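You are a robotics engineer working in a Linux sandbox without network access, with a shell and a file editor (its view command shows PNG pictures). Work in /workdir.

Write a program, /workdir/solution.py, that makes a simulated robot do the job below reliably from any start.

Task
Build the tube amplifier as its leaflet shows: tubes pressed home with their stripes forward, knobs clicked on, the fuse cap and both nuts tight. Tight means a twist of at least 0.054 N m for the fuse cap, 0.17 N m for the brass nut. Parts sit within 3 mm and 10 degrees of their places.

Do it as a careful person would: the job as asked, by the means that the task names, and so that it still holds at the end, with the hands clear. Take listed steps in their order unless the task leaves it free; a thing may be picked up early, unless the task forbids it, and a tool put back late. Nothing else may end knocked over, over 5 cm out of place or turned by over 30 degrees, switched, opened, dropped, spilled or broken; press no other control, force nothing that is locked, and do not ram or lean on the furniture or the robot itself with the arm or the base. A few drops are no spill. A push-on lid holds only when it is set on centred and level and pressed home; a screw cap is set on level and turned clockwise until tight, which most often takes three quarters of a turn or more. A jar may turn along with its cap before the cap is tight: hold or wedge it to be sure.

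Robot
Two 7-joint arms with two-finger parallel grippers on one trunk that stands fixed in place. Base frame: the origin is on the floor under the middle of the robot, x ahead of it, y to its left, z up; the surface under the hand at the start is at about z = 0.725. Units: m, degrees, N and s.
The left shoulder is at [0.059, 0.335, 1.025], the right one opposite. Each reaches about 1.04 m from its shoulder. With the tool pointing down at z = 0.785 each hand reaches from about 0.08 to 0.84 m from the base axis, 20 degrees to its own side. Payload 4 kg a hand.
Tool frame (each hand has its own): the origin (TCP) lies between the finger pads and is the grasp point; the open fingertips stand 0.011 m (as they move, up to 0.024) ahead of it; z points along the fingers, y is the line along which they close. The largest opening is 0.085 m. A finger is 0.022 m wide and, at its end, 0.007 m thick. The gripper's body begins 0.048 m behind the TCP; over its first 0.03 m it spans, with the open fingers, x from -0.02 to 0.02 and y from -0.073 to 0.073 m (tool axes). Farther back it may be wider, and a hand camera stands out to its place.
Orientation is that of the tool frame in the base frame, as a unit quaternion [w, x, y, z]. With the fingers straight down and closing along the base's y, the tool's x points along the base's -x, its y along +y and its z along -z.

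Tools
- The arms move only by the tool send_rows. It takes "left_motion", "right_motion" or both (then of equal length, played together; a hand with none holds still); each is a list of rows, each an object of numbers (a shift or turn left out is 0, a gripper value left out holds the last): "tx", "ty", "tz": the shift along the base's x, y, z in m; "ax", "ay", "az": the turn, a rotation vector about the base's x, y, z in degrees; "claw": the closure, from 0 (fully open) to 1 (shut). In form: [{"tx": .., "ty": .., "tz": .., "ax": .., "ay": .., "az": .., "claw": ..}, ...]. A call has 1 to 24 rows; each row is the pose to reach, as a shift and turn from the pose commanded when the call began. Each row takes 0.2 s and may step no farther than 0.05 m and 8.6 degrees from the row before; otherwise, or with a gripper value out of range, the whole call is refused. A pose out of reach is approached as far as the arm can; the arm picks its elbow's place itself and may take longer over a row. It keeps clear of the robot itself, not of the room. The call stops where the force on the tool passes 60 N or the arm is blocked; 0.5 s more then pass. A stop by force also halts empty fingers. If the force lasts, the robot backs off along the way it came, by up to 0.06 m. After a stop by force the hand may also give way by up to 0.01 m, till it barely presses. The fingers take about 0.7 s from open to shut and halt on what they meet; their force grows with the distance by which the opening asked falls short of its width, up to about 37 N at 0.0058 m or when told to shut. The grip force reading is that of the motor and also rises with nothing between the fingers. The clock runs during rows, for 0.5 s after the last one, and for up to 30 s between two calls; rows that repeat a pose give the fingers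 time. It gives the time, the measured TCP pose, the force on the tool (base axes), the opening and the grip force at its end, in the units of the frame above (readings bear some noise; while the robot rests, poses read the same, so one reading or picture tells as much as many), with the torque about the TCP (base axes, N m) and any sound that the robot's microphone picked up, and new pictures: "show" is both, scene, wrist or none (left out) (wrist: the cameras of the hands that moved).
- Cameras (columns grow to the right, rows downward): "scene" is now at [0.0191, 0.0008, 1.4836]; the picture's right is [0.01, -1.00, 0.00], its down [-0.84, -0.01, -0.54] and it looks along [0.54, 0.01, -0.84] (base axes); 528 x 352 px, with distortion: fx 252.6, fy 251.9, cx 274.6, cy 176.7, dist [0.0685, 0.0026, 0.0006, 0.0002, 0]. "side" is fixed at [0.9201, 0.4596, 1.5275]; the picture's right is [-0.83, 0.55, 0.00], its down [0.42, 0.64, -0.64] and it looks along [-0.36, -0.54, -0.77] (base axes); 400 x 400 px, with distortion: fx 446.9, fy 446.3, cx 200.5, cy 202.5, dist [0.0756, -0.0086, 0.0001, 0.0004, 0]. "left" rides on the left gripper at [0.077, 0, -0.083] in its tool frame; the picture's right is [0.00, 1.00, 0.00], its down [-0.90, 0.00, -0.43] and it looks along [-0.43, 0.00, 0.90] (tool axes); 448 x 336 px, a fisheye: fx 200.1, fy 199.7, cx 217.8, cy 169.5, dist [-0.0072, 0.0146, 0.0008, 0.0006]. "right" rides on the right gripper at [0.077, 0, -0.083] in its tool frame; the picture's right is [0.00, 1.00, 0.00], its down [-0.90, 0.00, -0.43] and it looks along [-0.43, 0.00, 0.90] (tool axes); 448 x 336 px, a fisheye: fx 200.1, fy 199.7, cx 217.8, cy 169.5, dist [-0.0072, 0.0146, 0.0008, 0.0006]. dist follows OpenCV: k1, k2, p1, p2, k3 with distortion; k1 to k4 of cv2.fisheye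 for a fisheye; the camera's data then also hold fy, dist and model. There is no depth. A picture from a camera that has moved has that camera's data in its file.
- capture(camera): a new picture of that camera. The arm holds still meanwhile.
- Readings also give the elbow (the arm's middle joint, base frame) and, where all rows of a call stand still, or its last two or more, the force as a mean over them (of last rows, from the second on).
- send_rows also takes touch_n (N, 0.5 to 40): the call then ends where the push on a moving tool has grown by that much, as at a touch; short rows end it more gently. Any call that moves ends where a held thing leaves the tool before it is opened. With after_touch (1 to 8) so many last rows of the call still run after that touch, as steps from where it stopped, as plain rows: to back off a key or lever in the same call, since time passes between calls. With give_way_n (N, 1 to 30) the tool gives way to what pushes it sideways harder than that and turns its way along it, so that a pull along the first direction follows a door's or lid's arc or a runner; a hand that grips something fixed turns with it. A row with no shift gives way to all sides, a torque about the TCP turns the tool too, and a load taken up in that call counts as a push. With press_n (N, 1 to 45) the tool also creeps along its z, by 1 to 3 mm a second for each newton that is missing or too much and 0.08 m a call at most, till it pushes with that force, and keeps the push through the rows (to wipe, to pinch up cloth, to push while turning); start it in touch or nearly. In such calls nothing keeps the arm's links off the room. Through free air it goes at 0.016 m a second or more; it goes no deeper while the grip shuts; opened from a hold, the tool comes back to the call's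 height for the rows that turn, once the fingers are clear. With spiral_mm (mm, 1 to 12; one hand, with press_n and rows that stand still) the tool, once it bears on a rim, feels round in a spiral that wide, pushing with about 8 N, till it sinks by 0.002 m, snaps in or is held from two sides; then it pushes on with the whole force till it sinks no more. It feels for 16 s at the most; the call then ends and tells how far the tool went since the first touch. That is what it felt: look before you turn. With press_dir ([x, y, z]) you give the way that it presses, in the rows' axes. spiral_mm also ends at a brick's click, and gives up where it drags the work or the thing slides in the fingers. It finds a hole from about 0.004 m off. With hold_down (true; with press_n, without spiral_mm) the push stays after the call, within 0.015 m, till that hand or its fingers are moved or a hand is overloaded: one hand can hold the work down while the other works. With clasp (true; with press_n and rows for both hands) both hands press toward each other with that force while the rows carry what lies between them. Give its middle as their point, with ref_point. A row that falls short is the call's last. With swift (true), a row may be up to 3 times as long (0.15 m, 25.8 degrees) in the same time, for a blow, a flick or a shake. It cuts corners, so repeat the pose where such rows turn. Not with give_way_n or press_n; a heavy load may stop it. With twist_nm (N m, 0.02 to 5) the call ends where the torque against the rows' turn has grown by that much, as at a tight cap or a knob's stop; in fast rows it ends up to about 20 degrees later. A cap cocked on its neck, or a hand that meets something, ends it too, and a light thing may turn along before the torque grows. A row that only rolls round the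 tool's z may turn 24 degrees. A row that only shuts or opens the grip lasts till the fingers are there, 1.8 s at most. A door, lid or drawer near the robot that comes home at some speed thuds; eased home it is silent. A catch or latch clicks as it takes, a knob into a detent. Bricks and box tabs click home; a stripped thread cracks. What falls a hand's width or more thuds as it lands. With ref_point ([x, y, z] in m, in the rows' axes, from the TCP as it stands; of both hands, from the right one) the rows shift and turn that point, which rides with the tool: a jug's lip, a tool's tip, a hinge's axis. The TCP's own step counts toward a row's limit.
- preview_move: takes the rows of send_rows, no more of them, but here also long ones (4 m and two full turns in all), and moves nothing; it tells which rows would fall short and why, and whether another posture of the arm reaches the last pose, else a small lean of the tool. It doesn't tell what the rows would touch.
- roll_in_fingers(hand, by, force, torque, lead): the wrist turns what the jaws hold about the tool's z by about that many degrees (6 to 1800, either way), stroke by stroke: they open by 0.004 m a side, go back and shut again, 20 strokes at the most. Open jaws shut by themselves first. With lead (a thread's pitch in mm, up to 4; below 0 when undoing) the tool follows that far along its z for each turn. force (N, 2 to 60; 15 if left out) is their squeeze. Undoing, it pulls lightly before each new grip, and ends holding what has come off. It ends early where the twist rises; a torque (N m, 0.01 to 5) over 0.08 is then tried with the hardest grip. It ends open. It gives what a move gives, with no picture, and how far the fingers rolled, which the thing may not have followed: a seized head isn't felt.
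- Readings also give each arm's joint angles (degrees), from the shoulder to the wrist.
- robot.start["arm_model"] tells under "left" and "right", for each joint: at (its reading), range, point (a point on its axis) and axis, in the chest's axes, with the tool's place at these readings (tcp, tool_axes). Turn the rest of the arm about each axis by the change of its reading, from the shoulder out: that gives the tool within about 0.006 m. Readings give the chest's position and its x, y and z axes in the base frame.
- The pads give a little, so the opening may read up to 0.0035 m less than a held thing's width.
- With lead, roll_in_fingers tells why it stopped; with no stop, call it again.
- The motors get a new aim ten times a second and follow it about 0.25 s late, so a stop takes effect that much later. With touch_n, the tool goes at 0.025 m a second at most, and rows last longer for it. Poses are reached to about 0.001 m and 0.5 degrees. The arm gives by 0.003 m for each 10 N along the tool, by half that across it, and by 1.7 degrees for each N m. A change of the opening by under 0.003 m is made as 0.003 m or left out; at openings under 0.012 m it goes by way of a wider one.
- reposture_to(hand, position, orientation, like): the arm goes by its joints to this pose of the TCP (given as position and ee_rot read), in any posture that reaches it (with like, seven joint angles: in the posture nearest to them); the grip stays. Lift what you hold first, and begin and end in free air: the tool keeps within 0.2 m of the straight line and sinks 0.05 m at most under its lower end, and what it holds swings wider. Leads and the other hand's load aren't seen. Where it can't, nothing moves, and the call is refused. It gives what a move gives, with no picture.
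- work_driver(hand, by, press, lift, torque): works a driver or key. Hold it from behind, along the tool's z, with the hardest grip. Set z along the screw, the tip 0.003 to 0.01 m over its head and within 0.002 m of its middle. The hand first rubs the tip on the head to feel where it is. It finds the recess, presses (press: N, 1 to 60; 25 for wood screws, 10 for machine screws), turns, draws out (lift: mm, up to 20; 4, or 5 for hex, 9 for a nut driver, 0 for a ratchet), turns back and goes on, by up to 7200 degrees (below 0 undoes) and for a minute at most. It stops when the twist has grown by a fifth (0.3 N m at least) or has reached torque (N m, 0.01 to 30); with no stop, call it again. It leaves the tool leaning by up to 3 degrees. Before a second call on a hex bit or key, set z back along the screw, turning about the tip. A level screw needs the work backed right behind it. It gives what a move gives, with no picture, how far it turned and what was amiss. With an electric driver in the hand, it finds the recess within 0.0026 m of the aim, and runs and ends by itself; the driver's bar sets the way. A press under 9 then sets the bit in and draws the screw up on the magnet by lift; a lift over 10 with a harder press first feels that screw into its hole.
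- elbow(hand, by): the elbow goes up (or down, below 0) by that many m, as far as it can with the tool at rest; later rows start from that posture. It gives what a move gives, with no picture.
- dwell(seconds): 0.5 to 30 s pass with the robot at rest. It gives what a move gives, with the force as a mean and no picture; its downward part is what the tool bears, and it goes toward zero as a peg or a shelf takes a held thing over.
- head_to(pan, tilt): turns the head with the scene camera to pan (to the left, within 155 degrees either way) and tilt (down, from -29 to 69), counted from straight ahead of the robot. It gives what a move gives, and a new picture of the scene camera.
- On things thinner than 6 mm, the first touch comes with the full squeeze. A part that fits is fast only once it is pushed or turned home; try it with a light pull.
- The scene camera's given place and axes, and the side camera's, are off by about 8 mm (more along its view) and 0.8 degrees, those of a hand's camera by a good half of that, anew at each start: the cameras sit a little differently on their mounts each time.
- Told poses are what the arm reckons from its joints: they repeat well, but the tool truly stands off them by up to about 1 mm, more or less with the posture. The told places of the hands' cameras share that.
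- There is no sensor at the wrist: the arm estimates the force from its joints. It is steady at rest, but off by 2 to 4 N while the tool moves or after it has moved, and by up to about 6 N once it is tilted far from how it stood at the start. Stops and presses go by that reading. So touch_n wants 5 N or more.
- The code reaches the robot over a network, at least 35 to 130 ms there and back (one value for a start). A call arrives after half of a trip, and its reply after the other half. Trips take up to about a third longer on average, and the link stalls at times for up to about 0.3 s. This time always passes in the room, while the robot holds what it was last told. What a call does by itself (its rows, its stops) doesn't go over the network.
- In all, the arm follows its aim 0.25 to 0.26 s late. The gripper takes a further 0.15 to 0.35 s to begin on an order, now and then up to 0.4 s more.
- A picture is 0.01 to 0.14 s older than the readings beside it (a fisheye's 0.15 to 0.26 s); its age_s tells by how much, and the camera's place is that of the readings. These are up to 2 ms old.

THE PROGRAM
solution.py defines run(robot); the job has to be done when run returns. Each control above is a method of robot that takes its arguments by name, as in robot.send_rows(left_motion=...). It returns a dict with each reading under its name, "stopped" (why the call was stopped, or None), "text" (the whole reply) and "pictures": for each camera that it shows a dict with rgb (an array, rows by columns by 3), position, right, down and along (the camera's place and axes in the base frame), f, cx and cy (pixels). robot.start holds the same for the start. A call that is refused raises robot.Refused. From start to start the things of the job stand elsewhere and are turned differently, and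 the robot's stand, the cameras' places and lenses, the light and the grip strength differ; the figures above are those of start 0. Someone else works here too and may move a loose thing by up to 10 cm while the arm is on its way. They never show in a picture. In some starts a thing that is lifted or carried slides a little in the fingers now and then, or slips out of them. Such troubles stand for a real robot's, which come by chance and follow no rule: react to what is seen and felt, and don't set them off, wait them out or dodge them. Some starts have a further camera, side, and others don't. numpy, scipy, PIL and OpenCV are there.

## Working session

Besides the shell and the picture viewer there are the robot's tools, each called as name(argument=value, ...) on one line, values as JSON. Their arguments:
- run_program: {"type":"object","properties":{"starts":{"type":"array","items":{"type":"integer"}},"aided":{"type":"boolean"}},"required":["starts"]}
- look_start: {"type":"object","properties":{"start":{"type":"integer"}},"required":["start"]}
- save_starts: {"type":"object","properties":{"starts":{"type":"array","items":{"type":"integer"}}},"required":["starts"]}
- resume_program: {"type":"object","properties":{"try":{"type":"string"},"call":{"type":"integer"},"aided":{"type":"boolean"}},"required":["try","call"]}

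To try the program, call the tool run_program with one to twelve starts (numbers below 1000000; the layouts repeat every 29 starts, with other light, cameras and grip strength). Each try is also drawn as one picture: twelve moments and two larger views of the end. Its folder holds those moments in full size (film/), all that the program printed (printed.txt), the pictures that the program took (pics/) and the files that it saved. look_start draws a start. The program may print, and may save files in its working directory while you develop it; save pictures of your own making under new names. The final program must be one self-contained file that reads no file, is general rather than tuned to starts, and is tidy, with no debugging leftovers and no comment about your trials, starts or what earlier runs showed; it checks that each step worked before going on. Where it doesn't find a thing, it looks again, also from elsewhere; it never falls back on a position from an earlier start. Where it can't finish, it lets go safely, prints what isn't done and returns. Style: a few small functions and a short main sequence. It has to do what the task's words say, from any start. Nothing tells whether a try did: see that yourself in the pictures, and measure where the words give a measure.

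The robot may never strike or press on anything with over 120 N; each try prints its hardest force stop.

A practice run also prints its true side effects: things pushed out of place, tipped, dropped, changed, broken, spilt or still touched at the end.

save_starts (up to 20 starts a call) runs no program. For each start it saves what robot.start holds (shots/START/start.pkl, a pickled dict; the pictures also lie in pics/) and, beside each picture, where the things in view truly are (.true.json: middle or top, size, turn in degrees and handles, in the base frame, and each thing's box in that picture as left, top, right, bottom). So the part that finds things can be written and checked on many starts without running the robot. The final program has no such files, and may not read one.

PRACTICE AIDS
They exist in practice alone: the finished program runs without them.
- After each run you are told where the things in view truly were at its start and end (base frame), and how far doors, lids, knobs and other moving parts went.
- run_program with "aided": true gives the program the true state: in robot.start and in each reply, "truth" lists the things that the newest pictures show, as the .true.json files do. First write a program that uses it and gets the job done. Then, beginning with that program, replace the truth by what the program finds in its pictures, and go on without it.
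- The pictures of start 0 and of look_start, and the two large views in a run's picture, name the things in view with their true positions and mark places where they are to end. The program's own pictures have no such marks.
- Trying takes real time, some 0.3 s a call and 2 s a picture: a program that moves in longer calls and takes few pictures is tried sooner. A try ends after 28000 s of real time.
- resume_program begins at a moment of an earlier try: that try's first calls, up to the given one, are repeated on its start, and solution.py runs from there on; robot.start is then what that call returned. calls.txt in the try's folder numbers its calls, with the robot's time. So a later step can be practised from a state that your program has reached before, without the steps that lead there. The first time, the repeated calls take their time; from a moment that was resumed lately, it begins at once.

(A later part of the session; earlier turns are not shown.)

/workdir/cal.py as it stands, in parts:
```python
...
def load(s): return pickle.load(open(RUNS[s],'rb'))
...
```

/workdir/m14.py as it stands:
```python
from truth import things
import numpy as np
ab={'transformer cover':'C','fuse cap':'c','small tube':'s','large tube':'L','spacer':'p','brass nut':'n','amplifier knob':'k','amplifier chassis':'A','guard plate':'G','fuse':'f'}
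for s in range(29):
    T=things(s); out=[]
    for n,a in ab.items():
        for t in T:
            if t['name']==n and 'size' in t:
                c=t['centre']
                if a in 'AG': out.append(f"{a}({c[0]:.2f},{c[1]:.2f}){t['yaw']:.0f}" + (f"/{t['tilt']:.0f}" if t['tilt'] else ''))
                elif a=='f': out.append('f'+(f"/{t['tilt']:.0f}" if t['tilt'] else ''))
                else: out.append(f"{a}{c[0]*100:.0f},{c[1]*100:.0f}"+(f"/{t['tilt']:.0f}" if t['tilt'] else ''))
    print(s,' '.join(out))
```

```bash
cd /workdir; cat src/i_handle.py src/j_build.py
```

```text
def close_on(arm, hold):
    """Shut the fingers; tell whether they meet something of the right width."""
    return -0.0035 < arm.set_opening(0) - hold.width < 0.003


def let_go(arm, play, way):
    """Open the fingers by so much and take them away."""
    opening, arm.hold = arm.opening, None
    arm.set_opening(opening + play)
    arm.line(arm.aim[0] + way, step=0.015)


def grasp(arm, part, hold, pose, opening):
    cell, way = arm.cell, way_out(hold, pose[1])
    arm.set_opening(opening)
    travel(arm, pose[0] + way, pose[1])
    if rated(part.kind, part.at, part.axes, [picture(arm)]).merit < 0.25:
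        cell.failed_grips.append(part.at)
        raise Trouble(f'the {part.kind.name} is no longer where it was')
    for _ in range(2):
        if arm.line(*pose, step=0.005, touch_n=6):
            arm.line(arm.aim[0] + 0.001 * unit(way))
        if np.linalg.norm(arm.at - pose[0]) < 0.0045:
            break
    short = arm.axes.T @ (pose[0] - arm.at) * [1, 0, 1]
    if np.linalg.norm(short) > 0.0045 or not close_on(arm, hold):
        cell.failed_grips.append(part.at)
        arm.set_opening(opening)
        arm.line(pose[0] + way, step=0.015)
        raise Trouble(f'the grip on the {part.kind.name} failed')
    cell.parts.remove(part)
    arm.hold = hold.posed(hold.at + short, hold.axes)
    arm.line(arm.aim[0] + UP * 0.03, step=0.008)


def put_down(arm):
    """Lay what the hand holds on the bare table."""
    _, pose = table_plan(arm, arm.hold, free_spots(arm.cell))
    if not pose:
        raise Trouble(f'no place to lay the {arm.hold.kind.name} down')
    travel(arm, pose[0] + UP * 0.022, pose[1])
    for _ in range(2):
        if arm.at[2] > pose[0][2] + 0.0015:
            arm.line(pose[0] - UP * 0.004, step=0.003, touch_n=6)
    part, way = arm.hold.moved((arm.at, arm.axes)), way_out(arm.hold, pose[1])
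    part.merit = 2
    arm.cell.parts.append(part)
    let_go(arm, 0.014, way)


def refit_hold(arm, views, shift, twist):
    """The hold as views (in the tool's frame) show it: the part may lie anyhow between the fingers' faces."""
    hold, kind = arm.hold, arm.hold.kind
    size = np.sqrt(kind.size.max() * kind.width) * 1000

    def score(places, frames):
        strayed = np.linalg.norm(places - hold.at, axis=1) / shift + np.degrees(np.linalg.norm(frames[:, :, 2] - hold.axes[:, 2], axis=1)) / twist
        return (colour_match(kind, places, frames, views)[0] / size ** 2 + edge_match(kind, places, frames, views)[0] / size
                - 0.03 * strayed)

    places, frames = evolve(score, hold.at[None], hold.axes[None], np.array([shift, 0, shift]), [0, twist, 0], 7, 1)
    return hold.posed(places[0], frames[0])


def in_tool(arm, view):
    return view.moved(inverse(arm.at, arm.axes))


def hands_gap(hold, theirs, opening):
    """The least gap between a hand with one hold on a part and the other hand on its way to another."""
    at, axes = theirs.tool_for(hold)
    own = hand_balls(hold.width + 0.016)
    other = np.vstack([placed(hand_balls(opening), at - back * axes[:, 2], axes) for back in (0, 0.02, 0.05)])
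    return np.min(np.linalg.norm(own[:, None, :3] - other[:, :3], axis=2) - own[:, 3:] - other[:, 3])


def meeting_plan(arm, offers):
    """Of the offers (cost, hold for the other hand) the best, and where the tube should be held out for it."""
    hold, other, solids = arm.hold, arm.other, arm.cell.in_the_way()
    towards = other.side if hold.style == 'base' else arm.side
    places = []
    for x, z, azimuth, rise, spin in product((0.33, 0.39, 0.45), (0.83, 0.88, 0.94), (55, 80, 105, 130), (15, 35, 55), range(0, 360, 20)):
        axes = frame(heading(azimuth * towards) + UP * np.tan(np.radians(rise)), UP) @ turn(UP, spin)
        tube = Part(hold.kind, np.array([x, 0, z]), axes)
        pose = hold.tool_for(tube)
        if pose[1][2, 2] < -0.3 and (strain := arm.strain(*pose)) < 1:
            places.append((strain + (z - 0.83) / 0.08 + (1 + pose[1][2, 2]) ** 2, tube))

    def hindrance(theirs, tube):
        own, pose = hold.tool_for(tube), theirs.tool_for(tube)
        rolls = [(own[0], own[1] @ turn(UP, roll)) for roll in range(0, 360, 60 if hold.style == 'top' else 360)]
        poses = [(pose[0] - back * pose[1][:, 2], pose[1]) for back in (0, 0.08)]
        strain = np.inf if pose[1][2, 2] > -0.3 else max(other.strain(*each) for each in poses) + (1 + pose[1][2, 2]) ** 2
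        if theirs.style == 'top':
            rolls += [(pose[0], pose[1] @ turn(UP, roll)) for roll in range(60, 360, 60)]
        return strain if strain > 3 or clearances(hand_balls(0.06), rolls + poses, solids).min() > 0.015 else np.inf

    @cache
    def place_for(theirs):
        if hands_gap(hold, theirs, theirs.width + 0.024) < 0.003:
            return np.inf, None
        return cheapest(places, lambda tube: hindrance(theirs, tube))

    least = min([cost for cost, _ in places], default=0)
    _, best = cheapest([(cost + least, theirs) for cost, theirs in offers], lambda theirs: max(place_for(theirs)[0] - least - 0.4, 0))
    if not best:
        raise Trouble(f'the hands cannot meet with the {hold.kind.name}')
    return best[0], place_for(best[0])[1][0]


def meet(arm, offers):
    """Hold the tube out, and bring the other hand to just short of the best of the offered holds."""
    theirs, tube = meeting_plan(arm, offers)
    travel(arm, *arm.hold.tool_for(tube))
    arm.other.set_opening(theirs.width + 0.024)
    at, axes = theirs.tool_for(tube)
    travel(arm.other, at - 0.08 * axes[:, 2], axes, alone=False)
    return theirs


def hand_over(giver, theirs):
    taker = giver.other
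    giver.hold = refit_hold(giver, [in_tool(giver, picture(arm)) for arm in (giver, taker)], 0.004, 12)
    at, axes = theirs.tool_for(giver.hold.moved((giver.at, giver.axes)))
    if taker.strain(at, axes) == np.inf or angle_between(axes[:, 2], taker.axes[:, 2]) > 20:
        return giver
    taker.line(at - 0.07 * axes[:, 2], axes, step=0.015)
    taker.line(at, step=0.005, touch_n=8)
    if np.linalg.norm(taker.at - at) > 0.004 or not close_on(taker, theirs):
        taker.set_opening(theirs.width + 0.024)
        taker.line(at - 0.08 * axes[:, 2], step=0.015)
        raise Trouble(f'the {theirs.kind.name} could not be handed over')
    taker.hold = theirs
    let_go(giver, 0.016, -0.08 * giver.axes[:, 2])
    return taker


def stripe_shows(tube, view):
    """For every other degree round a tube's base, how much of a light streak a view shows there, and how well it sees."""
    normals = np.array([heading(angle) for angle in range(0, 360, 2)]) @ tube.axes.T
    grid = tube.at + 0.0155 * normals + (np.linspace(0.016, 0.028, 9) - tube.kind.height / 2)[:, None, None] * tube.axes[:, 2]
    light = np.median(view.sample(grid)[..., 1], 0) / 255
    sight = np.clip(np.sum(unit(view.pose()[0] - grid[4]) * normals, 1) - 0.4, 0, 0.3) * view.sample(grid, view.clear).mean(0)
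    return light - np.maximum(np.roll(light, 6), np.roll(light, -6)), sight


def read_stripe(arm):
    """Turn the tube before the other hand's camera, to learn how it is held and where its stripe is."""
    roll = arm.side * arm.joints_for(*arm.aim)[0][6]
    at, axes = arm.aim
    views = []
    for wanted in np.arange(-150, 151, 50) * (-1 if roll > 0 else 1):
        arm.glide([(at, axes @ turn(UP, roll - wanted))])
        views.append(in_tool(arm, picture(arm.other)))
    hold = arm.hold = refit_hold(arm, views, 0.003, 6)
    streaks, sights = map(np.array, zip(*[stripe_shows(polish(hold, [view], 0.0008, 0, 4), view) for view in views]))
    streaks = ndimage.gaussian_filter1d(streaks, 1, mode='wrap')
    steady = np.where(sights > 0.05, ndimage.maximum_filter1d(streaks, 5, mode='wrap'), 1).min(0) * (sights.max(0) > 0.05)
    score = steady + (streaks * sights).sum(0) / (sights.sum(0) + 0.05)
    if score.max() < 0.1:
        raise Trouble(f'the stripe of the {hold.kind.name} was not seen')
    arm.hold = hold.spun(2 * score.argmax() + 90)


def pass_tube(arm, seat):
    """Pass a tube between the hands until one holds it so that it can go in with its stripe forward."""
    prospects, known, met = Prospects(arm.cell, seat), False, False
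    for _ in range(7):
        if arm.hold.style == 'base':
            offers = [(cost + prospects.direct(arm.other, each), each) for cost, hold in holds(seat.kind) if hold.style == 'top'
                      for each in spins(hold)]
            offers = offers if known else [(abs(each.lean) / 10, each) for _, each in offers if abs(each.lean) < 15]
        else:
            offers = [(abs(hold.lean - 90) / 30, each) for cost, hold in holds(seat.kind)
                      if hold.style == 'base' and cost == 0 and 65 < hold.lean < 115 for each in spins(hold)[::2]]
        if arm.hold.style == 'top':
            if not met:
                meet(arm, offers)
            read_stripe(arm)
            known = True
            if prospects.direct(arm, arm.hold) < prospects.least[arm] + 1.5:
                return arm
        arm, met = hand_over(arm, meet(arm, offers)), True
    raise Trouble(f'no good hold on the {seat.kind.name}')


def fetch(cell, seat):
    """The arm that has taken a part for this seat; none if the part first had to be laid down anew."""
    part, views = locate(cell, seat.kind)
    arm, hold, pose, opening, staged = pick_plan(cell, part, views, seat)
    grasp(arm, part, hold, pose, opening)
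    if staged:
        return put_down(arm)
    return pass_tube(arm, seat) if seat.kind in TUBES else arm


SEATS = ([Seat(COVER, 'cover', TRANSFORMER, 0, 0.034), Seat(FUSE, 'fuse', FUSE_HOLDER, 0, 0.022),
          Seat(CAP, 'fuse cap', FUSE_HOLDER, 0.0187, 0.032)]
         + [Seat(SMALL_TUBE, f'{name} small tube', SOCKETS[i], 0.002, 0.014) for name, i in (('left', 1), ('right', 2))]
         + [Seat(LARGE_TUBE, f'{name} large tube', SOCKETS[i], 0.002, 0.014) for name, i in (('left', 0), ('right', 3))]
         + [Seat(SPACER, f'{name} spacer', stud, 0, 0.051) for name, stud in zip(('left', 'right'), STUDS)]
         + [Seat(PLATE, 'guard plate', np.zeros(3), 0.034, 0.099)]
         + [Seat(NUT, f'{name} nut', stud, 0.045, 0.051) for name, stud in zip(('left', 'right'), STUDS)]
         + [Seat(KNOB, f'{name} knob', shaft, 0.0035, 0.013) for name, shaft in zip(('left', 'middle', 'right'), SHAFTS)])
# For what is screwed on: pitch, the most turns it can take, the twist to stop at, and how far the grip is asked to give.
THREADS = {CAP: (0.0013, 4, 0.14, 0.0048), NUT: (0.001, 9, 0.25, 0.01)}


def find_chassis_again(arm):
    overview(arm.cell)
    if not place_chassis(arm.cell, [view for view, _, _ in view_chassis(arm.cell, [arm])]):
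        raise Trouble('the chassis was not found again')


def hover(arm, seat):
    """Bring the part to just over its seat, checking on the chassis and on the hold."""
    cell = arm.cell
    for _ in range(3):
        _, spin = seat_plan(arm, arm.hold, seat)
        if spin is None:
            break
        at, axes = arm.hold.tool_for(seat.part(spin).moved(cell.chassis))
        travel(arm, at + UP * (seat.drop + 0.015), axes)
        view = picture(arm)
        if not track_chassis(cell, view):
            find_chassis_again(arm.other)
            continue
        check_hold(arm, view)
        at, axes = arm.hold.tool_for(seat.part(spin).moved(cell.chassis))
        arm.line(at + cell.chassis[1][:, 2] * (seat.drop + 0.006), axes, step=0.005)
        return
    raise Trouble(f'the {seat.name} could not be brought over its place')


def check_hold(arm, view):
    pass


def gap(arm, seat):
    """How far the held part is over its seat."""
    part = arm.hold.moved((arm.at, arm.axes)).moved(inverse(*arm.cell.chassis))
    return (part.at - seat.part().at)[2]


def press(arm, poses, force, **options):
    return arm.send(poses, press_n=force, press_dir=list(-arm.cell.chassis[1][:, 2]), **options)


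def find_keyway(arm, seat):
    """Turn a tube to and fro on its socket until its key drops in."""
    up, turned = arm.cell.chassis[1][:, 2], 0
    for angle in (8, 0, -8, -16, -24, -16, -8, 0, 8, 16, 24, 16, 8, 0):
        if gap(arm, seat) < 0.005:
            return
        at, axes = arm.aim
        middle, R = at + axes @ arm.hold.at, turn(up, angle - turned)
        press(arm, [(middle + R @ (at - middle), R @ axes)] * 4, 8)
        turned = angle


def lower(arm, seat):
    """Lower the part on to its seat, feeling for the way in where it meets a rim."""
    up, slack = arm.cell.chassis[1][:, 2], 0.0012 if seat.kind is CAP else 0.003
    for attempt in range(4):
        arm.line(arm.aim[0] - up * (max(gap(arm, seat), 0) + 0.003), step=0.004, touch_n=6)
        if gap(arm, seat) < slack + 0.001 * attempt:
            return
        if seat.kind in TUBES and (gap(arm, seat) < 0.0105) != attempt % 2:
            find_keyway(arm, seat)
        else:
            press(arm, [arm.aim] * 4, 9, spiral_mm=3 + attempt)
        arm.ease()
        if gap(arm, seat) < slack + 0.001:
            return
    raise Trouble(f'the {seat.name} does not go on to its place')


def press_home(arm, snaps):
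    """Press ever harder until a snap is heard; tell whether it was."""
    for force in (18, 24, 30):
        if arm.cell.snaps == snaps:
            press(arm, [arm.aim] * 6, force)
    arm.ease()
    return arm.cell.snaps > snaps


def press_on_top(arm, seat, snaps):
    """Press a part home with closed fingertips."""
    top = seat.part().moved(arm.cell.chassis).at + UP * seat.kind.height / 2
    arm.set_opening(0)
    at = top - arm.aim[1][:, 2] * tip_ahead(0)
    arm.line(at + UP * 0.012, step=0.01)
    home = arm.line(at - UP * 0.004, step=0.003, touch_n=6) and press_home(arm, snaps)
    arm.line(at + UP * 0.03, step=0.01)
    return home


def insert(arm, seat):
    cell, snaps, pressed = arm.cell, arm.cell.snaps, seat.kind in TUBES + (KNOB,)
    hover(arm, seat)
    lower(arm, seat)
    home = not pressed or press_home(arm, snaps)
    rise = np.linalg.norm(way_out(arm.hold, arm.axes))
    let_go(arm, 0.006, cell.chassis[1][:, 2] * rise)
    cell.unsure = seat
    if not (home or press_on_top(arm, seat, snaps)):
        raise Trouble(f'the {seat.name} did not snap home')
    check_seated(arm, seat)


def check_seated(arm, seat):
    pass


def screw_plan(cell, seat):
    """The arm and the middle pose for quarter turns on a part on its thread."""
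    hold, solids = next(hold for _, hold in holds(seat.kind) if hold.lean == 0), cell.obstacles()
    poses = {spin: hold.tool_for(seat.part(spin).moved(cell.chassis)) for spin in range(0, 360, 15)}

    def sweep(spin):
        return [poses[(spin + turned) % 360] for turned in (-45, -15, 15, 45)]

    choices = [(max(stretch(arm, pose, UP * 0.03) for pose in sweep(spin)), arm, spin) for arm in cell.arms for spin in poses]
    _, best = cheapest(choices, lambda arm, spin: max(crowding((at - UP * 0.004, axes), hold.width + 0.009, UP * 0.03, solids)
                                                      for at, axes in sweep(spin)))
    if not best:
        raise Trouble(f'no room to turn the {seat.name}')
    return best[0], hold, best[1]


def tighten(cell, seat):
    """Screw a part down by quarter turns until the twist stops two of them early."""
    pitch, turns, twist, give = THREADS[seat.kind]
    arm, hold, spin = screw_plan(cell, seat)
    up, opening, stops = cell.chassis[1][:, 2], hold.width + 0.009, 0
    at, axes = hold.tool_for(seat.part(spin + 45).moved(cell.chassis))
    arm.set_opening(opening)
    travel(arm, at + up * 0.03, axes)
    arm.line(at, step=0.005, touch_n=6)
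    for stroke in range(4 * turns):
        width = arm.set_opening(hold.width - give)
        if abs(width - hold.width) > 0.003:
            break
        goal = at - up * 0.0012, turn(up, -90) @ axes
        stopped = arm.play(arm.path(arm.aim, goal, turn_step=10), twist_nm=twist)
        stops = stops + 1 if stopped and (not stops or angle_between(arm.axes[:, 0], axes[:, 0]) < 50) else 0
        at = at + (arm.at - at) * [0.5, 0.5, 0] - up * pitch / 4 * (stroke < 2.5 * turns)
        arm.set_opening(opening)
        if stops == 2:
            break
        arm.play(arm.path(arm.aim, (at, axes), turn_step=22.5))
    arm.set_opening(opening)
    arm.line(arm.aim[0] + up * 0.035, step=0.012)
    if stops < 2:
        raise Trouble(f'the {seat.name} did not get tight')


def recover(cell):
    """Free the hands after a trouble, and note where a lost part is to be looked for."""
    for arm in cell.arms:
        if arm.hold and arm.opening < 0.6 * arm.hold.width:
            lost, arm.hold = arm.hold.moved((arm.at, arm.axes)), None
            lost.at[2] -= min(floor.distance(lost.at) for floor in cell.floors()) - lost.kind.width / 2
            cell.parts.append(Part(lost.kind, lost.at, np.eye(3), 2))
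        arm.ease()
        if arm.at[2] < 0.9:
            arm.line(arm.aim[0] + UP * 0.04, step=0.01)
    if cell.unsure:
        part, cell.unsure = cell.unsure.part().moved(cell.chassis), None
        cell.parts.append(Part(part.kind, part.at, part.axes, 2))
    for arm in cell.arms:
        if arm.hold:
            put_down(arm)


def fit(cell, seat):
    """Bring a part to a seat and make it fast there; tell whether that was done."""
    troubled = False
    for _ in range(10):
        try:
            if troubled:
                recover(cell)
            troubled = False
            if arm := fetch(cell, seat):
                insert(arm, seat)
                if seat.kind in THREADS:
                    tighten(cell, seat)
                return True
        except (Trouble, cell.robot.Refused) as trouble:
            print(f'{seat.name}: {trouble}')
            troubled = True
    return False


def run(robot):
    cell = Cell(robot, SEATS)
    try:
        calibrate(cell)
        take_stock(cell)
        while cell.seats and fit(cell, cell.seats[0]):
            seat, cell.unsure = cell.seats.pop(0), None
            cell.fitted += seat.solids()
            cell.parts = [part for part in cell.parts if cell.wanted(part.kind)]
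        recover(cell)
        for arm in cell.arms:
            park(arm)
    except (Trouble, robot.Refused) as trouble:
        print(trouble)
    print('Not done: ' + ', '.join(seat.name for seat in cell.seats) if cell.seats else 'The amplifier is built.')
```

```bash
cd /workdir; cat dev.py fake.py truth.py mont.py; cat src/y_helpers.py; cat rays.txt; grep -n "polish" src/*.py
```

```text
import glob,pickle,sys
for f in sorted(glob.glob('/workdir/src/[a-w]_*.py')): exec(compile(open(f).read(),f,'exec'))
from mont import mont
np.set_printoptions(precision=4,suppress=True,linewidth=170)
class Kinematics:
    def __init__(self, model, chest):
        self.at = np.radians(model['at'])
        self.low, self.high = np.radians(model['range']).T
        self.points = np.array(model['point']) + chest
        self.axes = unit(model['axis'])
        self.tcp = np.array(model['tcp']) + chest
        self.tool = frame(np.array(model['tool_axes'][2]),np.array(model['tool_axes'][0]))
    def forward(self, q):
        R, t, points, axes = np.eye(3), np.zeros(3), [], []
        for point, axis, angle in zip(self.points, self.axes, q - self.at):
            points.append(R @ point + t)
            axes.append(R @ axis)
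            R = R @ rotmat(axis * angle)
            t = points[-1] - R @ point
        return R @ self.tcp + t, R @ self.tool, np.array(points), np.array(axes)
    def follow(self, q, p, R, steps=12,W=np.ones(7)):
        for _ in range(steps):
            at, axes_now, points, axes = self.forward(q)
            error = np.r_[p - at, 0.3 * cv2.Rodrigues(R @ axes_now.T)[0].ravel()]
            if np.abs(error).max() < 3e-4: break
            J = np.r_[np.cross(axes, at - points).T, 0.3 * axes.T]
            step = W*(J.T @ np.linalg.solve((J*W) @ J.T + 2e-4 * np.eye(6), error))
            q = q + step * min(1.0, 0.3 / np.abs(step).max())
        return q, np.abs(error).max()
class Fake:
    def __init__(s,start):
        s.start=pickle.load(open(f'shots/{start}/start.pkl','rb')); s.r=dict(s.start)
        s.K={h:Kinematics(s.start['arm_model'][h],np.array(s.start['chest position'])) for h in('left','right')}
        s.q={h:s.K[h].at.copy() for h in s.K}
    def send_rows(s,**kw):
        for h in s.K:
            if h+'_motion' in kw:
                p0,R0=s.K[h].forward(s.q[h])[:2]
                for r in kw[h+'_motion']:
                    s.q[h],e=s.K[h].follow(s.q[h],p0+[r['tx'],r['ty'],r['tz']],rotmat(np.radians([r['ax'],r['ay'],r['az']]))@R0)
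                p,R,P,_=s.K[h].forward(s.q[h])
                s.r[h+'_position']=p; s.r[h+'_ee_rot']=np.roll(Rotation.from_matrix(R).as_quat(),1); s.r[h+'_joint angles']=np.degrees(s.q[h]); s.r[h+'_elbow']=P[3]
        return dict(s.r)
import json,glob
def things(s):
    out={}
    for f in sorted(glob.glob(f'shots/{s}/pics/*.true.json')):
        for th in json.load(open(f))['things']:
            k=(th['name'],tuple(th.get('centre',th.get('top',[]))))
            out[k]=th
    return list(out.values())
if __name__=='__main__':
  for s in range(29):
    print(s)
    for th in sorted(things(s),key=lambda t:t['name']):
        if 'size' not in th: print('   ??',th); continue
        print('  %-18s'%th['name'],th['centre'],th['yaw'],th['tilt'],th['foot_top_z'], th['size'] if s==0 else '', {k:v for k,v in th.items() if k not in('name','centre','size','yaw','tilt','foot_top_z','box')} or '')
import cv2,numpy as np
def mont(ims,cols,out,scale=2,labels=None,bgr=False):
    o=[]
    for i,im in enumerate(ims):
        im=np.ascontiguousarray(im if bgr or im.ndim==2 else im[...,::-1])
        if im.ndim==2: im=cv2.cvtColor(im.astype(np.uint8),cv2.COLOR_GRAY2BGR)
        im=cv2.resize(im.astype(np.uint8),None,fx=scale,fy=scale,interpolation=cv2.INTER_CUBIC)
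        cv2.putText(im,str(labels[i] if labels is not None else i),(3,14),0,0.5,(0,255,255),1); o.append(im)
    h=max(i.shape[0] for i in o); w=max(i.shape[1] for i in o)
    o=[np.pad(i,((0,h-i.shape[0]),(0,w-i.shape[1]),(0,0))) for i in o]
    while len(o)%cols: o.append(o[0]*0)
    cv2.imwrite(out,np.vstack([np.hstack(o[i:i+cols]) for i in range(0,len(o),cols)]))
import time, pickle
np.set_printoptions(precision=4,suppress=True,linewidth=170)
LOOSE=np.array([0.05,0.05,0.1,0.03,0.03,0.01])
class Spy:
    def __init__(s,r): s.r=r; s.start=r.start; s.Refused=r.Refused; s.n=0
    def __getattr__(s,k):
        def f(**kw):
            s.n+=1; out=getattr(s.r,k)(**kw)
            if k=='elbow': print('  elbow',kw['hand'],out['t'],out[kw['hand']+'_joint angles'],out['stopped'])
            return out
        return f
class Cell:
    def __init__(s,robot):
        s.robot=Spy(robot); s.reply=robot.start; s.left=Arm(s,'left'); s.right=Arm(s,'right'); s.truth={}; s.fitted=[]
        s.note(robot.start)
        T=list(s.truth.values())
        pl=[t for t in T if t['name']=='guard plate'][0]; R=turn(UP,pl['yaw']+90)
        s.mat=(np.r_[pl['centre'][:2],0]-R@[0.095,0,0],R); s.wall=s.mat[0][1]-0.58
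        t=[t for t in T if t['name']=='amplifier chassis'][0]; R=turn(UP,t['yaw']); s.chassis=(np.r_[t['centre'][:2],0.77]-R@[0,0.005,0],R)
    def note(s,r):
        for t in r.get('truth') or []:
            if 'size' in t: s.truth[(t['name'],round(t['centre'][0],2),round(t['centre'][1],2))]=t
    def solids(s,arm):
        out=[x.moved(s.mat) for x in ROOM+[MAT,RACK,box([-0.1,0.33,0.7],[0.2,0.6,0.80])]]
        out+=[x.moved(s.chassis) for x in chassis_solids()+s.fitted]
        for t in s.truth.values():
            if not any(w in t['name'] for w in('mat','shirt','plate','leaflet','chassis')):
                out.append(post([*t['centre'][:2],0.725],max(t['size'])/2 if t['tilt'] else t['size'][0]/2,t['foot_top_z'][1]-0.725))
        return out
    def take(s,name,i=0,ok=lambda t:t['tilt']==0):
        ks=[k for k,t in s.truth.items() if t['name']==name and ok(t)]
        t=s.truth.pop(ks[i]); return np.r_[t['centre'][:2],t['foot_top_z'][0]],t
def calibrate(g):
    sg=[]; C=g.chassis[0]
    for a in (g.left,g.right):
        out=angle_about(UP,X,(C-a.shoulder)*[1,1,0])
        for az,sl,dist in ((-125,25,0.22),(-60,0,0.21),(0,-15,0.22),(60,0,0.21),(125,25,0.22)):
            v=look(a,C,dist,azimuth=out+az*a.side,slant=sl); y=angle_about(UP,X,g.chassis[1][:,0])
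            sg.append((v,chassis_marks(v,search_chassis(v,C,0.03,np.arange(y-4,y+5,2),0.002),0.005)))
        park(a)
    for it in range(2):
        g.chassis,ok=fit_chassis(sg,g.chassis,LOOSE,[g.left.mount,g.right.mount])
        sg=[(v,chassis_marks(v,g.chassis,0.0025)) for v,_ in sg]
    print('chassis',g.chassis[0],np.degrees(rotvec(g.chassis[1])),ok.sum(),len(ok),g.left.mount,g.right.mount)
def say(g,a,tag,foot=None):
    r=g.reply; p=g.chassis[1].T@(a.at+a.axes@foot-g.chassis[0])*1000 if foot is not None else a.at
    extra={k:v for k,v in r.items() if k not in('t','text','pictures','truth','stopped') and not k.startswith(('left','right','chest','head','stopped'))}
    print(f'[{g.robot.n}]',tag,np.round(p,1 if foot is not None else 4),'F',a.reading('contact_force'),'T',a.reading('torque'),'w',a.opening,a.reading('grip_force'),(r['stopped'] or '').replace('stopped in ','')[:70],extra or '')
def pick(g,a,foot,tips,width,az,tilt=0):
    R=down(az,tilt); at=foot+UP*tips-R[:,2]*tip_ahead(width)
    a.set_opening(min(width+0.016,0.085)); travel(a,at+UP*0.04,R); a.line(at,step=0.01)
    a.send([a.aim],claw=1.0); say(g,a,'gripped')
    hold=a.axes.T@(foot-a.at); hold[1]=0
    a.line(at+UP*0.04,step=0.02); say(g,a,'lifted'); a.picture()
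    a.load=np.array([[*hold*[1,1,0.7],width/2+0.004]])
    return hold
def over(g,a,hold,target,az,tilt=0,high=0.03):
    R=down(az,tilt); at=g.chassis[0]+g.chassis[1]@target-R@hold
    travel(a,at+UP*high,R); a.line(at,step=0.01); say(g,a,'over',hold); a.picture(); return at
def lower(g,a,hold,depth,slack,n=6):
    goal=a.aim[0][2]-depth
    a.line(a.aim[0]-UP*depth,step=0.003,touch_n=n); say(g,a,'lowered',hold)
    if a.at[2]>goal+slack and g.reply['stopped']:
        a.send([a.aim]*4,press_n=10,spiral_mm=3); say(g,a,'spiral',hold)
def press(g,a,hold,n,rows=8,**kw):
    a.send([a.aim]*rows,press_n=n,press_dir=[0,0,-1],**kw); say(g,a,f'pressed {n} {kw}',hold)
def leave(g,a,width,up=0.05):
    a.set_opening(width+0.008); a.load=np.zeros((0,4)); a.line(a.aim[0]+UP*up,step=0.015); print('   sync',(a.at-a.aim[0])*1000); a.aim=a.at,a.aim[1]; r=g.robot.capture(camera=a.name)
    print('   truth',[(t['name'],(g.chassis[1].T@(np.array(t['centre'])-g.chassis[0])*1000).round(1).tolist(),t['yaw'],t['tilt']) for t in r['truth'] if 'centre' in t and np.linalg.norm((np.array(t['centre'])-a.at)[:2])<0.02])
def screw(g,a,hold,width,az0,az1,n,twist,force):
    for i in range(n):
        a.play(a.path(a.aim,(a.aim[0],down(az1)),turn_step=10),twist_nm=twist,**force); say(g,a,'turned %.0f'%angle_about(UP,X,a.axes[:,0]),hold)
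        if g.reply['stopped']: break
        a.set_opening(width+0.008); a.line(a.aim[0],down(az0)); a.send([a.aim],claw=1.0)
    def rays(self, pixels):
        flat, k = (np.asarray(pixels, float) - self.centre) / self.focal, self.dist
        seen = np.linalg.norm(flat, axis=-1) + 1e-9
        true = seen
        for _ in range(5):
            s = true * true
            true = seen / (1 + s * (k[0] + s * (k[1] + self.fisheye * s * (k[2] + s * k[3]))))
        angle = true if self.fisheye else np.arctan(true)
        local = np.concatenate([flat * (np.sin(angle) / seen)[..., None], np.cos(angle)[..., None]], -1)
        return local @ self.pose()[1].T

src/i_handle.py:158:    streaks, sights = map(np.array, zip(*[stripe_shows(polish(hold, [view], 0.0008, 0, 4), view) for view in views]))
```

```bash
cd /workdir; cat src/x_collect.py; cat m22.py | head -60; python m14.py | cut -c1-220; ls runs | tail -20; du -sh runs; df -h /workdir | tail -1
```

```text
import time, pickle
np.set_printoptions(precision=4,suppress=True,linewidth=170)
class Cell:
    def __init__(s,robot):
        s.robot=robot; s.reply=robot.start; s.left=Arm(s,'left'); s.right=Arm(s,'right'); s.truth={}
        s.note(robot.start)
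        T=list(s.truth.values())
        pl=[t for t in T if t['name']=='guard plate'][0]; R=turn(UP,pl['yaw']+90)
        s.mat=(np.r_[pl['centre'][:2],0]-R@[0.095,0,0],R); s.wall=s.mat[0][1]-0.58
    def note(s,r):
        for t in r.get('truth') or []:
            if 'size' in t: s.truth[(t['name'],round(t['centre'][0],2),round(t['centre'][1],2))]=t
    def solids(s,arm):
        out=[x.moved(s.mat) for x in ROOM+[MAT,RACK,box([-0.1,0.33,0.7],[0.2,0.6,0.80])]]
        for t in s.truth.values():
            if t['name']=='amplifier chassis':
                R=turn(UP,t['yaw']); out+=[x.moved((np.r_[t['centre'][:2],0.772]-R@[0,0.005,0],R)) for x in chassis_solids()]
            elif 'mat' not in t['name'] and 'shirt' not in t['name'] and 'plate' not in t['name']:
                out.append(post([*t['centre'][:2],0.725],max(t['size'])/2 if t['tilt'] else t['size'][0]/2,t['foot_top_z'][1]-0.725))
        return out
def run(robot):
    g=Cell(robot); S=[]; T0=time.time()
    def snap(name,tag,**kw):
        r=robot.capture(camera=name); g.note(r); a=getattr(g,name,None)
        S.append(dict(tag=tag,hand=name,pic=r['pictures'][name],pose=(a.at,a.axes) if a else None,**kw))
    def lk(a,tag,target,d,**kw):
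        try: travel(a,*viewpoint(a,target,d,**kw))
        except (Trouble,robot.Refused) as e: print('TROUBLE',tag,e,g.reply['stopped']); return None
        snap(a.name,tag,target=target); return a.axes@CAMERA_ALONG
    park(g.left); park(g.right)
    r=robot.head_to(pan=0,tilt=50); g.note(r); S.append(dict(tag='scene',hand='scene',pic=r['pictures']['scene']))
    ch=[t for t in g.truth.values() if t['name']=='amplifier chassis'][0]; C=np.r_[ch['centre'][:2],0.77]
    for a in (g.left,g.right):
        d=C-a.shoulder; out=angle_about(UP,X,d*[1,1,0])
        for az,sl,dist in ((-125,25,0.22),(-60,0,0.21),(0,-15,0.22),(60,0,0.21),(125,25,0.22)):
            lk(a,'calib',C,dist,azimuth=out+az*a.side,slant=sl)
        M=g.mat[0]
        for (x,y),az in (((-0.13,0.2),110),((0.06,0.27),110),((-0.03,0.25),20)):
            t=M+[x,y*a.side,0.735]; lk(a,'survey',t,0.29,azimuth=angle_about(UP,X,(t-a.shoulder)*[1,1,0])+az*a.side,slant=5)
        T=[t for t in g.truth.values() if t['name'] not in('amplifier chassis',) and 'mat' not in t['name'] and 'shirt' not in t['name']]
        mine=[t for t in T if (('tube' in t['name'] or 'cover' in t['name'])==(a is g.left))]
        if a is g.right and not any(t['name']=='fuse' for t in mine): mine.append(dict(name='fuse',centre=g.mat[0]+g.mat[1]@[0.105,-0.24,0.751]))
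        done=[]
        for t in mine:
            c=np.array(t['centre'])
            if any(np.linalg.norm(c-e)<0.035 for e in done): continue
            done.append(c)
            dist=0.2 if a is g.left or 'plate' in t['name'] else 0.165
            u=lk(a,t['name'],c,dist,slant=10)
            if u is not None: lk(a,t['name'],c,dist,slant=25,unlike=[u])
        park(a)
    pickle.dump(dict(shots=S,truth=list(g.truth.values())),open('shots.pkl','wb'))
    print('pics',len(S),'t',g.reply['t'],'real',time.time()-T0,{k:v for k,v in g.reply.items() if 'so far' in k})
import pickle,numpy as np,cv2
R=pickle.load(open('r21.pkl','rb')); ims=[]
for k in dict.fromkeys(r[1] for r in R):
    im=np.full((260,260,3),255,np.uint8); cv2.putText(im,k,(5,15),0,.5,(0,0,0)); cv2.line(im,(100,0),(100,260),(200,200,200)); cv2.line(im,(0,160),(260,160),(200,200,200)); cv2.rectangle(im,(0,0),(259,259),0)
    good={}
    for r in R:
        if r[1]==k:
            ok=r[6]==k and r[7]<0.008; col=(0,160,0) if ok else (0,200,255) if r[6]==k and r[7]<0.04 else (255,0,0) if r[7]<0.04 else (0,0,255)
            cv2.circle(im,(int(100+r[4]*160),int(160-(r[5]-0.3)*300)),2,col,-1)
            if ok: good[r[0],r[10]]=min(r[2],good.get((r[0],r[10]),99))
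    print(k,len(good),'max rank',sorted(good.values())[-3:]); ims.append(im)
ims.append(ims[0]*0); cv2.imwrite('v/a.png',np.vstack([np.hstack(ims[:4]),np.hstack(ims[4:])]))
0 C55,20 c61,-25 s62,24/95 s62,18/95 L77,24 L76,18 p56,-24 p52,-21 n72,-22 n80,-26/40 k60,-19 k51,-9/32 k71,-26 A(0.61,-0.00)-90 G(0.75,-0.00)-90 f
1 C60,29 c61,-11 s51,33/92 s68,23 L79,39/90 L76,23 p63,-18 p51,-3 n67,-14 n77,-15 k62,-23/35 k57,-21 k68,-24/93 A(0.61,0.05)-90 G(0.75,0.05)-90
2 C52,22 c64,-14 s42,22/92 s58,26/92 L71,24 L57,18/41 p69,-18 p59,-23 n58,-14 n61,-18 k56,-29/89 k53,-25 k45,-23/93 A(0.49,0.03)17/2 G(0.70,0.00)-90
3 C46,17/15 c50,-22 s56,17/92 s59,10/92 L72,16 L72,10 p64,-14 p49,-27 n74,-24 n60,-29 k65,-22 k59,-20 k66,-28 A(0.46,-0.06)-172/3 G(0.71,-0.08)-89
4 C53,19/11 c51,-27/90 s64,14/92 s43,13/92 L75,27/86 L78,8 p54,-31 p61,-33 n60,-36 n54,-38 k73,-36 k67,-29 k66,-33 A(0.63,-0.10)-90 G(0.77,-0.10)-90
5 C50,20 c71,-23 s64,26/92 s56,12/92 L71,20 L71,13 p46,-14 p67,-34/90 n67,-23 n56,-33 k61,-22 k49,-36/180 k58,-27 A(0.56,-0.05)-90 G(0.70,-0.05)-90 f
6 C54,18 c75,-28 s67,32/83 s62,19/92 L76,24 L76,18 p70,-21 p81,-7 n59,-22 n59,-14 k64,-30/180 k50,-21 k66,-16 A(0.54,0.01)23/2 G(0.75,0.00)-90
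7 C56,14 c57,-31 s57,27/92 s77,15/54 L32,22/86 L68,25/86 p76,-18 p46,-30 n74,-32/40 n68,-27 k56,-23 k50,-23 k66,-23 A(0.45,-0.03)-159/3 G(0.70,-0.05)-90
8 C49,14 c77,-27/88 s57,7/92 s68,25/92 L50,4/90 L54,28/90 p74,-33 p76,-18 n58,-23 n62,-28 k50,-26 k49,-34/93 k66,-28 A(0.50,-0.12)2/1 G(0.70,-0.05)-90
9 C49,12 c71,-20 s62,20 s48,31/92 L71,20 L71,14 p62,-28 p51,-27 n57,-31 n67,-28 k49,-21 k43,-31/180 k65,-32/36 A(0.48,-0.06)-160/2 G(0.70,-0.04)-89
10 C48,28 c74,-24/88 s63,35/92 s63,23 L56,26/90 L71,23 p59,-17 p70,-16 n46,-22/39 n76,-14/38 k55,-11 k53,-19 k46,-9/34 A(0.56,0.05)-90 G(0.70,0.05)-90 f
11 C49,21 c63,-5 s63,7/92 s62,17 L57,22/90 L71,17 p56,-26 p74,-19 n56,-33 n65,-28 k53,-19 k64,-21 k60,-20 A(0.52,-0.01)94 G(0.70,-0.01)-90 f
12 C56,22 c60,-23 s65,31/92 s71,34/92 L84,25/90 L76,19 p73,-29/90 p75,-14 n60,-19 n77,-19 k67,-28 k54,-18 k71,-18 A(0.53,-0.01)35/3 G(0.76,0.01)-89
13 C49,24 c66,-25 s62,18 s53,34/92 L71,24 L71,18 p52,-23 p46,-26 n56,-17 n60,-28 k52,-17 k46,-20/28 k52,-28/30 A(0.56,0.00)-90 G(0.70,0.00)-90
14 C50,19/12 c64,-9 s57,27/92 s57,18/92 L76,26 L62,26/90 p78,-20 p72,-13 n69,1 n80,-28 k53,-23 k58,-9 k60,-24 A(0.51,0.03)2/3 G(0.75,0.02)-90
15 C52,23/16 c74,-20 s67,29/92 s56,16/92 L71,20 L71,13 p68,-34/90 p57,-29 n46,-0/27 n46,-31/33 k50,-24 k50,-29 k67,-26 A(0.56,-0.05)-90 G(0.70,-0.05)-90
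16 C48,19/90 c74,-16 s50,26/79 s57,26/92 L74,33/86 L65,31/86 p70,-17 p68,-22 n72,-22 n64,-20 k55,-28 k54,-20 k58,-17 A(0.61,0.00)-90 G(0.75,0.00)-90
17 C44,5/19 c62,-32 s62,19/92 s63,8 L73,22/88 L71,8 p53,-34 p52,-29 n66,-28 n76,-36/32 k70,-26 k49,-34 k54,-38/32 A(0.45,-0.13)-175/3 G(0.70,-0.10)-90 f
18 C52,8 c68,-32 s67,14/92 s60,2/92 L76,10 L76,3 p58,-38 p81,-27 n65,-43/31 n73,-37 k56,-34 k50,-41 k80,-34 A(0.61,-0.15)-90 G(0.75,-0.15)-90 f
19 C52,17 c57,-34 s58,20/108 s60,11/92 L82,18/90 L74,10 p76,-34 p81,-26/90 n74,-28 n64,-30 k53,-29 k62,-36 k71,-24 A(0.50,-0.10)-29/3 G(0.74,-0.07)-89
20 C54,20 c72,-28/88 s72,32/92 s62,30/92 L85,25/86 L63,21/86 p68,-24 p75,-16 n76,-20 n62,-24 k50,-24 k69,-9 k55,-28/93 A(0.51,-0.01)-25/3 G(0.75,0.00)-90
21 C54,29/15 c77,-28/87 s69,29/92 s68,18 L76,24 L82,17/86 p70,-29/90 p63,-29/90 n67,-21 n62,-13 k60,-20 k70,-12 k57,-14 A(0.54,0.01)13/2 G(0.75,0.00)-90
22 C53,22 c69,-25 s64,14 s41,14/92 L76,37/90 L72,14 p63,-30 p69,-28 n55,-29 n46,-33 k48,-22 k45,-16 k46,-6/31 A(0.57,-0.04)-91 G(0.71,-0.04)-91
23 C56,10 c66,-36 s63,15 s45,15/78 L71,15 L71,8 p60,-24 p77,-18/73 n65,2 n61,-38/30 k51,-25 k52,-31 k65,-31 A(0.48,-0.11)11/2 G(0.70,-0.10)-90
24 C47,16/15 c67,-33 s55,14/92 s58,9/92 L72,20/102 L71,8 p66,-38 p45,-34 n67,-29 n62,-34 k57,-34 k45,-12/29 k62,-29 A(0.56,-0.10)-91 G(0.70,-0.10)-91
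25 C54,26 c72,-20 s57,33/92 s63,19/92 L76,24 L76,18 p66,-25 p61,-25 n51,-28 n81,-8/35 k51,-18 k65,-20 k73,-24 A(0.52,-0.02)-27/2 G(0.75,0.00)-90
26 C56,25 c75,-21/88 s52,33/92 s64,25 L72,31 L72,24 p59,-11 p57,-15 n60,-19 n68,-14 k48,-12 k53,-21/93 k46,-20/30 A(0.56,0.07)-93 G(0.70,0.07)-93
27 C53,22 c77,-28 s70,29/92 s63,22/92 L88,30/90 L76,18 p51,-18 p58,-25 n72,-18 n51,-25/33 k70,-23 k50,-0 k55,-16 A(0.61,0.00)-90 G(0.75,0.00)-90
28 C53,12 c51,-41 s57,4/92 s51,2/92 L78,8/101 L71,3 p67,-36 p46,-34 n62,-30 n62,-42/45 k45,-42 k59,-38 k75,-41 A(0.47,-0.14)-163/2 G(0.70,-0.15)-90 f
009_start10
009_start13
009_start16
009_start19
009_start20
009_start21
009_start23
009_start4
009_start5
009_start7
009_start8
010_start0
011_start0
012_start0
013_start0
014_start0
015_start0
016_start0
017_start13
018_start13
629M	runs
/dev/vda        252G  2.3G   79G   3% /
```

```bash
cd /workdir; ls runs/018_start13 runs/018_start13/pics | head -50; head -5 runs/018_start13/calls.txt | cut -c1-200; f=$(ls runs/018_start13/pics/*.json | head -1); cat $f; echo; python - <<'E'
import json
d=json.load(open('shots/7/pics/000_scene.true.json')); print(d.keys()); 
for t in d['things'][:22]: print(t)
E
```

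```text
runs/018_start13:
calls.txt
film
film.png
pics
printed.txt
solution.py

runs/018_start13/pics:
000_left.json
000_left.png
000_right.json
000_right.png
000_scene.json
000_scene.png
000_side.json
000_side.png
005_scene.json
005_scene.png
015_left.json
015_left.png
021_left.json
021_left.png
033_left.json
033_left.png
038_left.json
038_left.png
039_left.json
039_left.png
051_left.json
051_left.png
062_left.json
062_left.png
069_left.json
069_left.png
074_left.json
074_left.png
075_left.json
075_left.png
085_left.json
085_left.png
096_left.json
096_left.png
103_left.json
103_left.png
108_left.json
108_left.png
109_left.json
109_left.png
117_left.json
1 2.0 s elbow
2 5.6 s send_rows
3 9.3 s send_rows
4 10.4 s head_to
5 14.9 s send_rows
{"position": [0.3349, 0.2049, 1.1622], "right": [-0.0007, 1.0, 0.0026], "down": [0.9028, -0.0005, 0.4302], "along": [0.4302, 0.0026, -0.9028], "f": 200.1, "cx": 217.8, "cy": 169.5, "fy": 199.7, "dist": [-0.0072, 0.0146, 0.0008, 0.0006], "model": "fisheye", "age_s": 0.211}
dict_keys(['time_s', 'things'])
{'name': 'amplifier chassis', 'centre': [0.45, -0.031, 0.774], 'size': [0.274, 0.152, 0.086], 'yaw': -159.0, 'tilt': 3, 'foot_top_z': [0.724, 0.825], 'box': [273, 160, 330, 231]}
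{'name': 'transformer cover', 'centre': [0.555, 0.138, 0.755], 'size': [0.074, 0.042, 0.04], 'yaw': -10.0, 'tilt': 0, 'foot_top_z': [0.735, 0.775], 'box': [255, 157, 270, 177]}
{'name': 'guard plate', 'centre': [0.703, -0.048, 0.749], 'size': [0.258, 0.056, 0.005], 'yaw': -90.0, 'tilt': 0, 'foot_top_z': [0.747, 0.752], 'box': [278, 140, 335, 155]}
{'name': 'spacer', 'centre': [0.756, -0.177, 0.742], 'size': [0.015, 0.015, 0.034], 'yaw': -87.0, 'tilt': 0, 'foot_top_z': [0.725, 0.759], 'box': [332, 139, 336, 146]}
{'name': 'spacer', 'centre': [0.46, -0.296, 0.742], 'size': [0.015, 0.015, 0.034], 'yaw': -97.0, 'tilt': 0, 'foot_top_z': [0.725, 0.759], 'box': [363, 196, 370, 203]}
{'name': 'large tube', 'centre': [0.315, 0.222, 0.744], 'size': [0.038, 0.038, 0.098], 'yaw': 166.0, 'tilt': 86, 'foot_top_z': [0.714, 0.774], 'box': [218, 210, 243, 223]}
{'name': 'large tube', 'centre': [0.675, 0.25, 0.743], 'size': [0.038, 0.038, 0.098], 'yaw': 105.0, 'tilt': 86, 'foot_top_z': [0.713, 0.774], 'box': [240, 138, 248, 155]}
{'name': 'small tube', 'centre': [0.571, 0.273, 0.741], 'size': [0.032, 0.032, 0.077], 'yaw': -129.0, 'tilt': 92, 'foot_top_z': [0.721, 0.76], 'box': [226, 157, 241, 169]}
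{'name': 'small tube', 'centre': [0.77, 0.148, 0.76], 'size': [0.032, 0.032, 0.077], 'yaw': -99.0, 'tilt': 54, 'foot_top_z': [0.722, 0.798], 'box': [264, 126, 271, 138]}
{'name': 'brass nut', 'centre': [0.743, -0.325, 0.737], 'size': [0.022, 0.022, 0.012], 'yaw': 137.0, 'tilt': 40, 'foot_top_z': [0.722, 0.752], 'box': [363, 145, 368, 152]}
{'name': 'brass nut', 'centre': [0.676, -0.274, 0.741], 'size': [0.022, 0.022, 0.012], 'yaw': -5.0, 'tilt': 0, 'foot_top_z': [0.735, 0.747], 'box': [353, 155, 358, 160]}
{'name': 'amplifier knob', 'centre': [0.555, -0.228, 0.743], 'size': [0.024, 0.024, 0.017], 'yaw': -179.0, 'tilt': 0, 'foot_top_z': [0.735, 0.752], 'box': [343, 174, 350, 181]}
{'name': 'amplifier knob', 'centre': [0.502, -0.227, 0.743], 'size': [0.024, 0.024, 0.017], 'yaw': 9.0, 'tilt': 0, 'foot_top_z': [0.735, 0.752], 'box': [344, 185, 351, 192]}
{'name': 'amplifier knob', 'centre': [0.665, -0.231, 0.743], 'size': [0.024, 0.024, 0.017], 'yaw': -141.0, 'tilt': 0, 'foot_top_z': [0.735, 0.752], 'box': [343, 155, 350, 161]}
{'name': 'fuse cap', 'centre': [0.573, -0.306, 0.745], 'size': [0.02, 0.02, 0.02], 'yaw': 71.0, 'tilt': 0, 'foot_top_z': [0.735, 0.755], 'box': [362, 174, 369, 180]}
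{'name': 'green work mat', 'centre': [0.608, -0.048, 0.738], 'size': [0.54, 0.28, 0.026], 'yaw': -90.0, 'tilt': 0, 'foot_top_z': [0.725, 0.751], 'box': [240, 136, 371, 200]}
```

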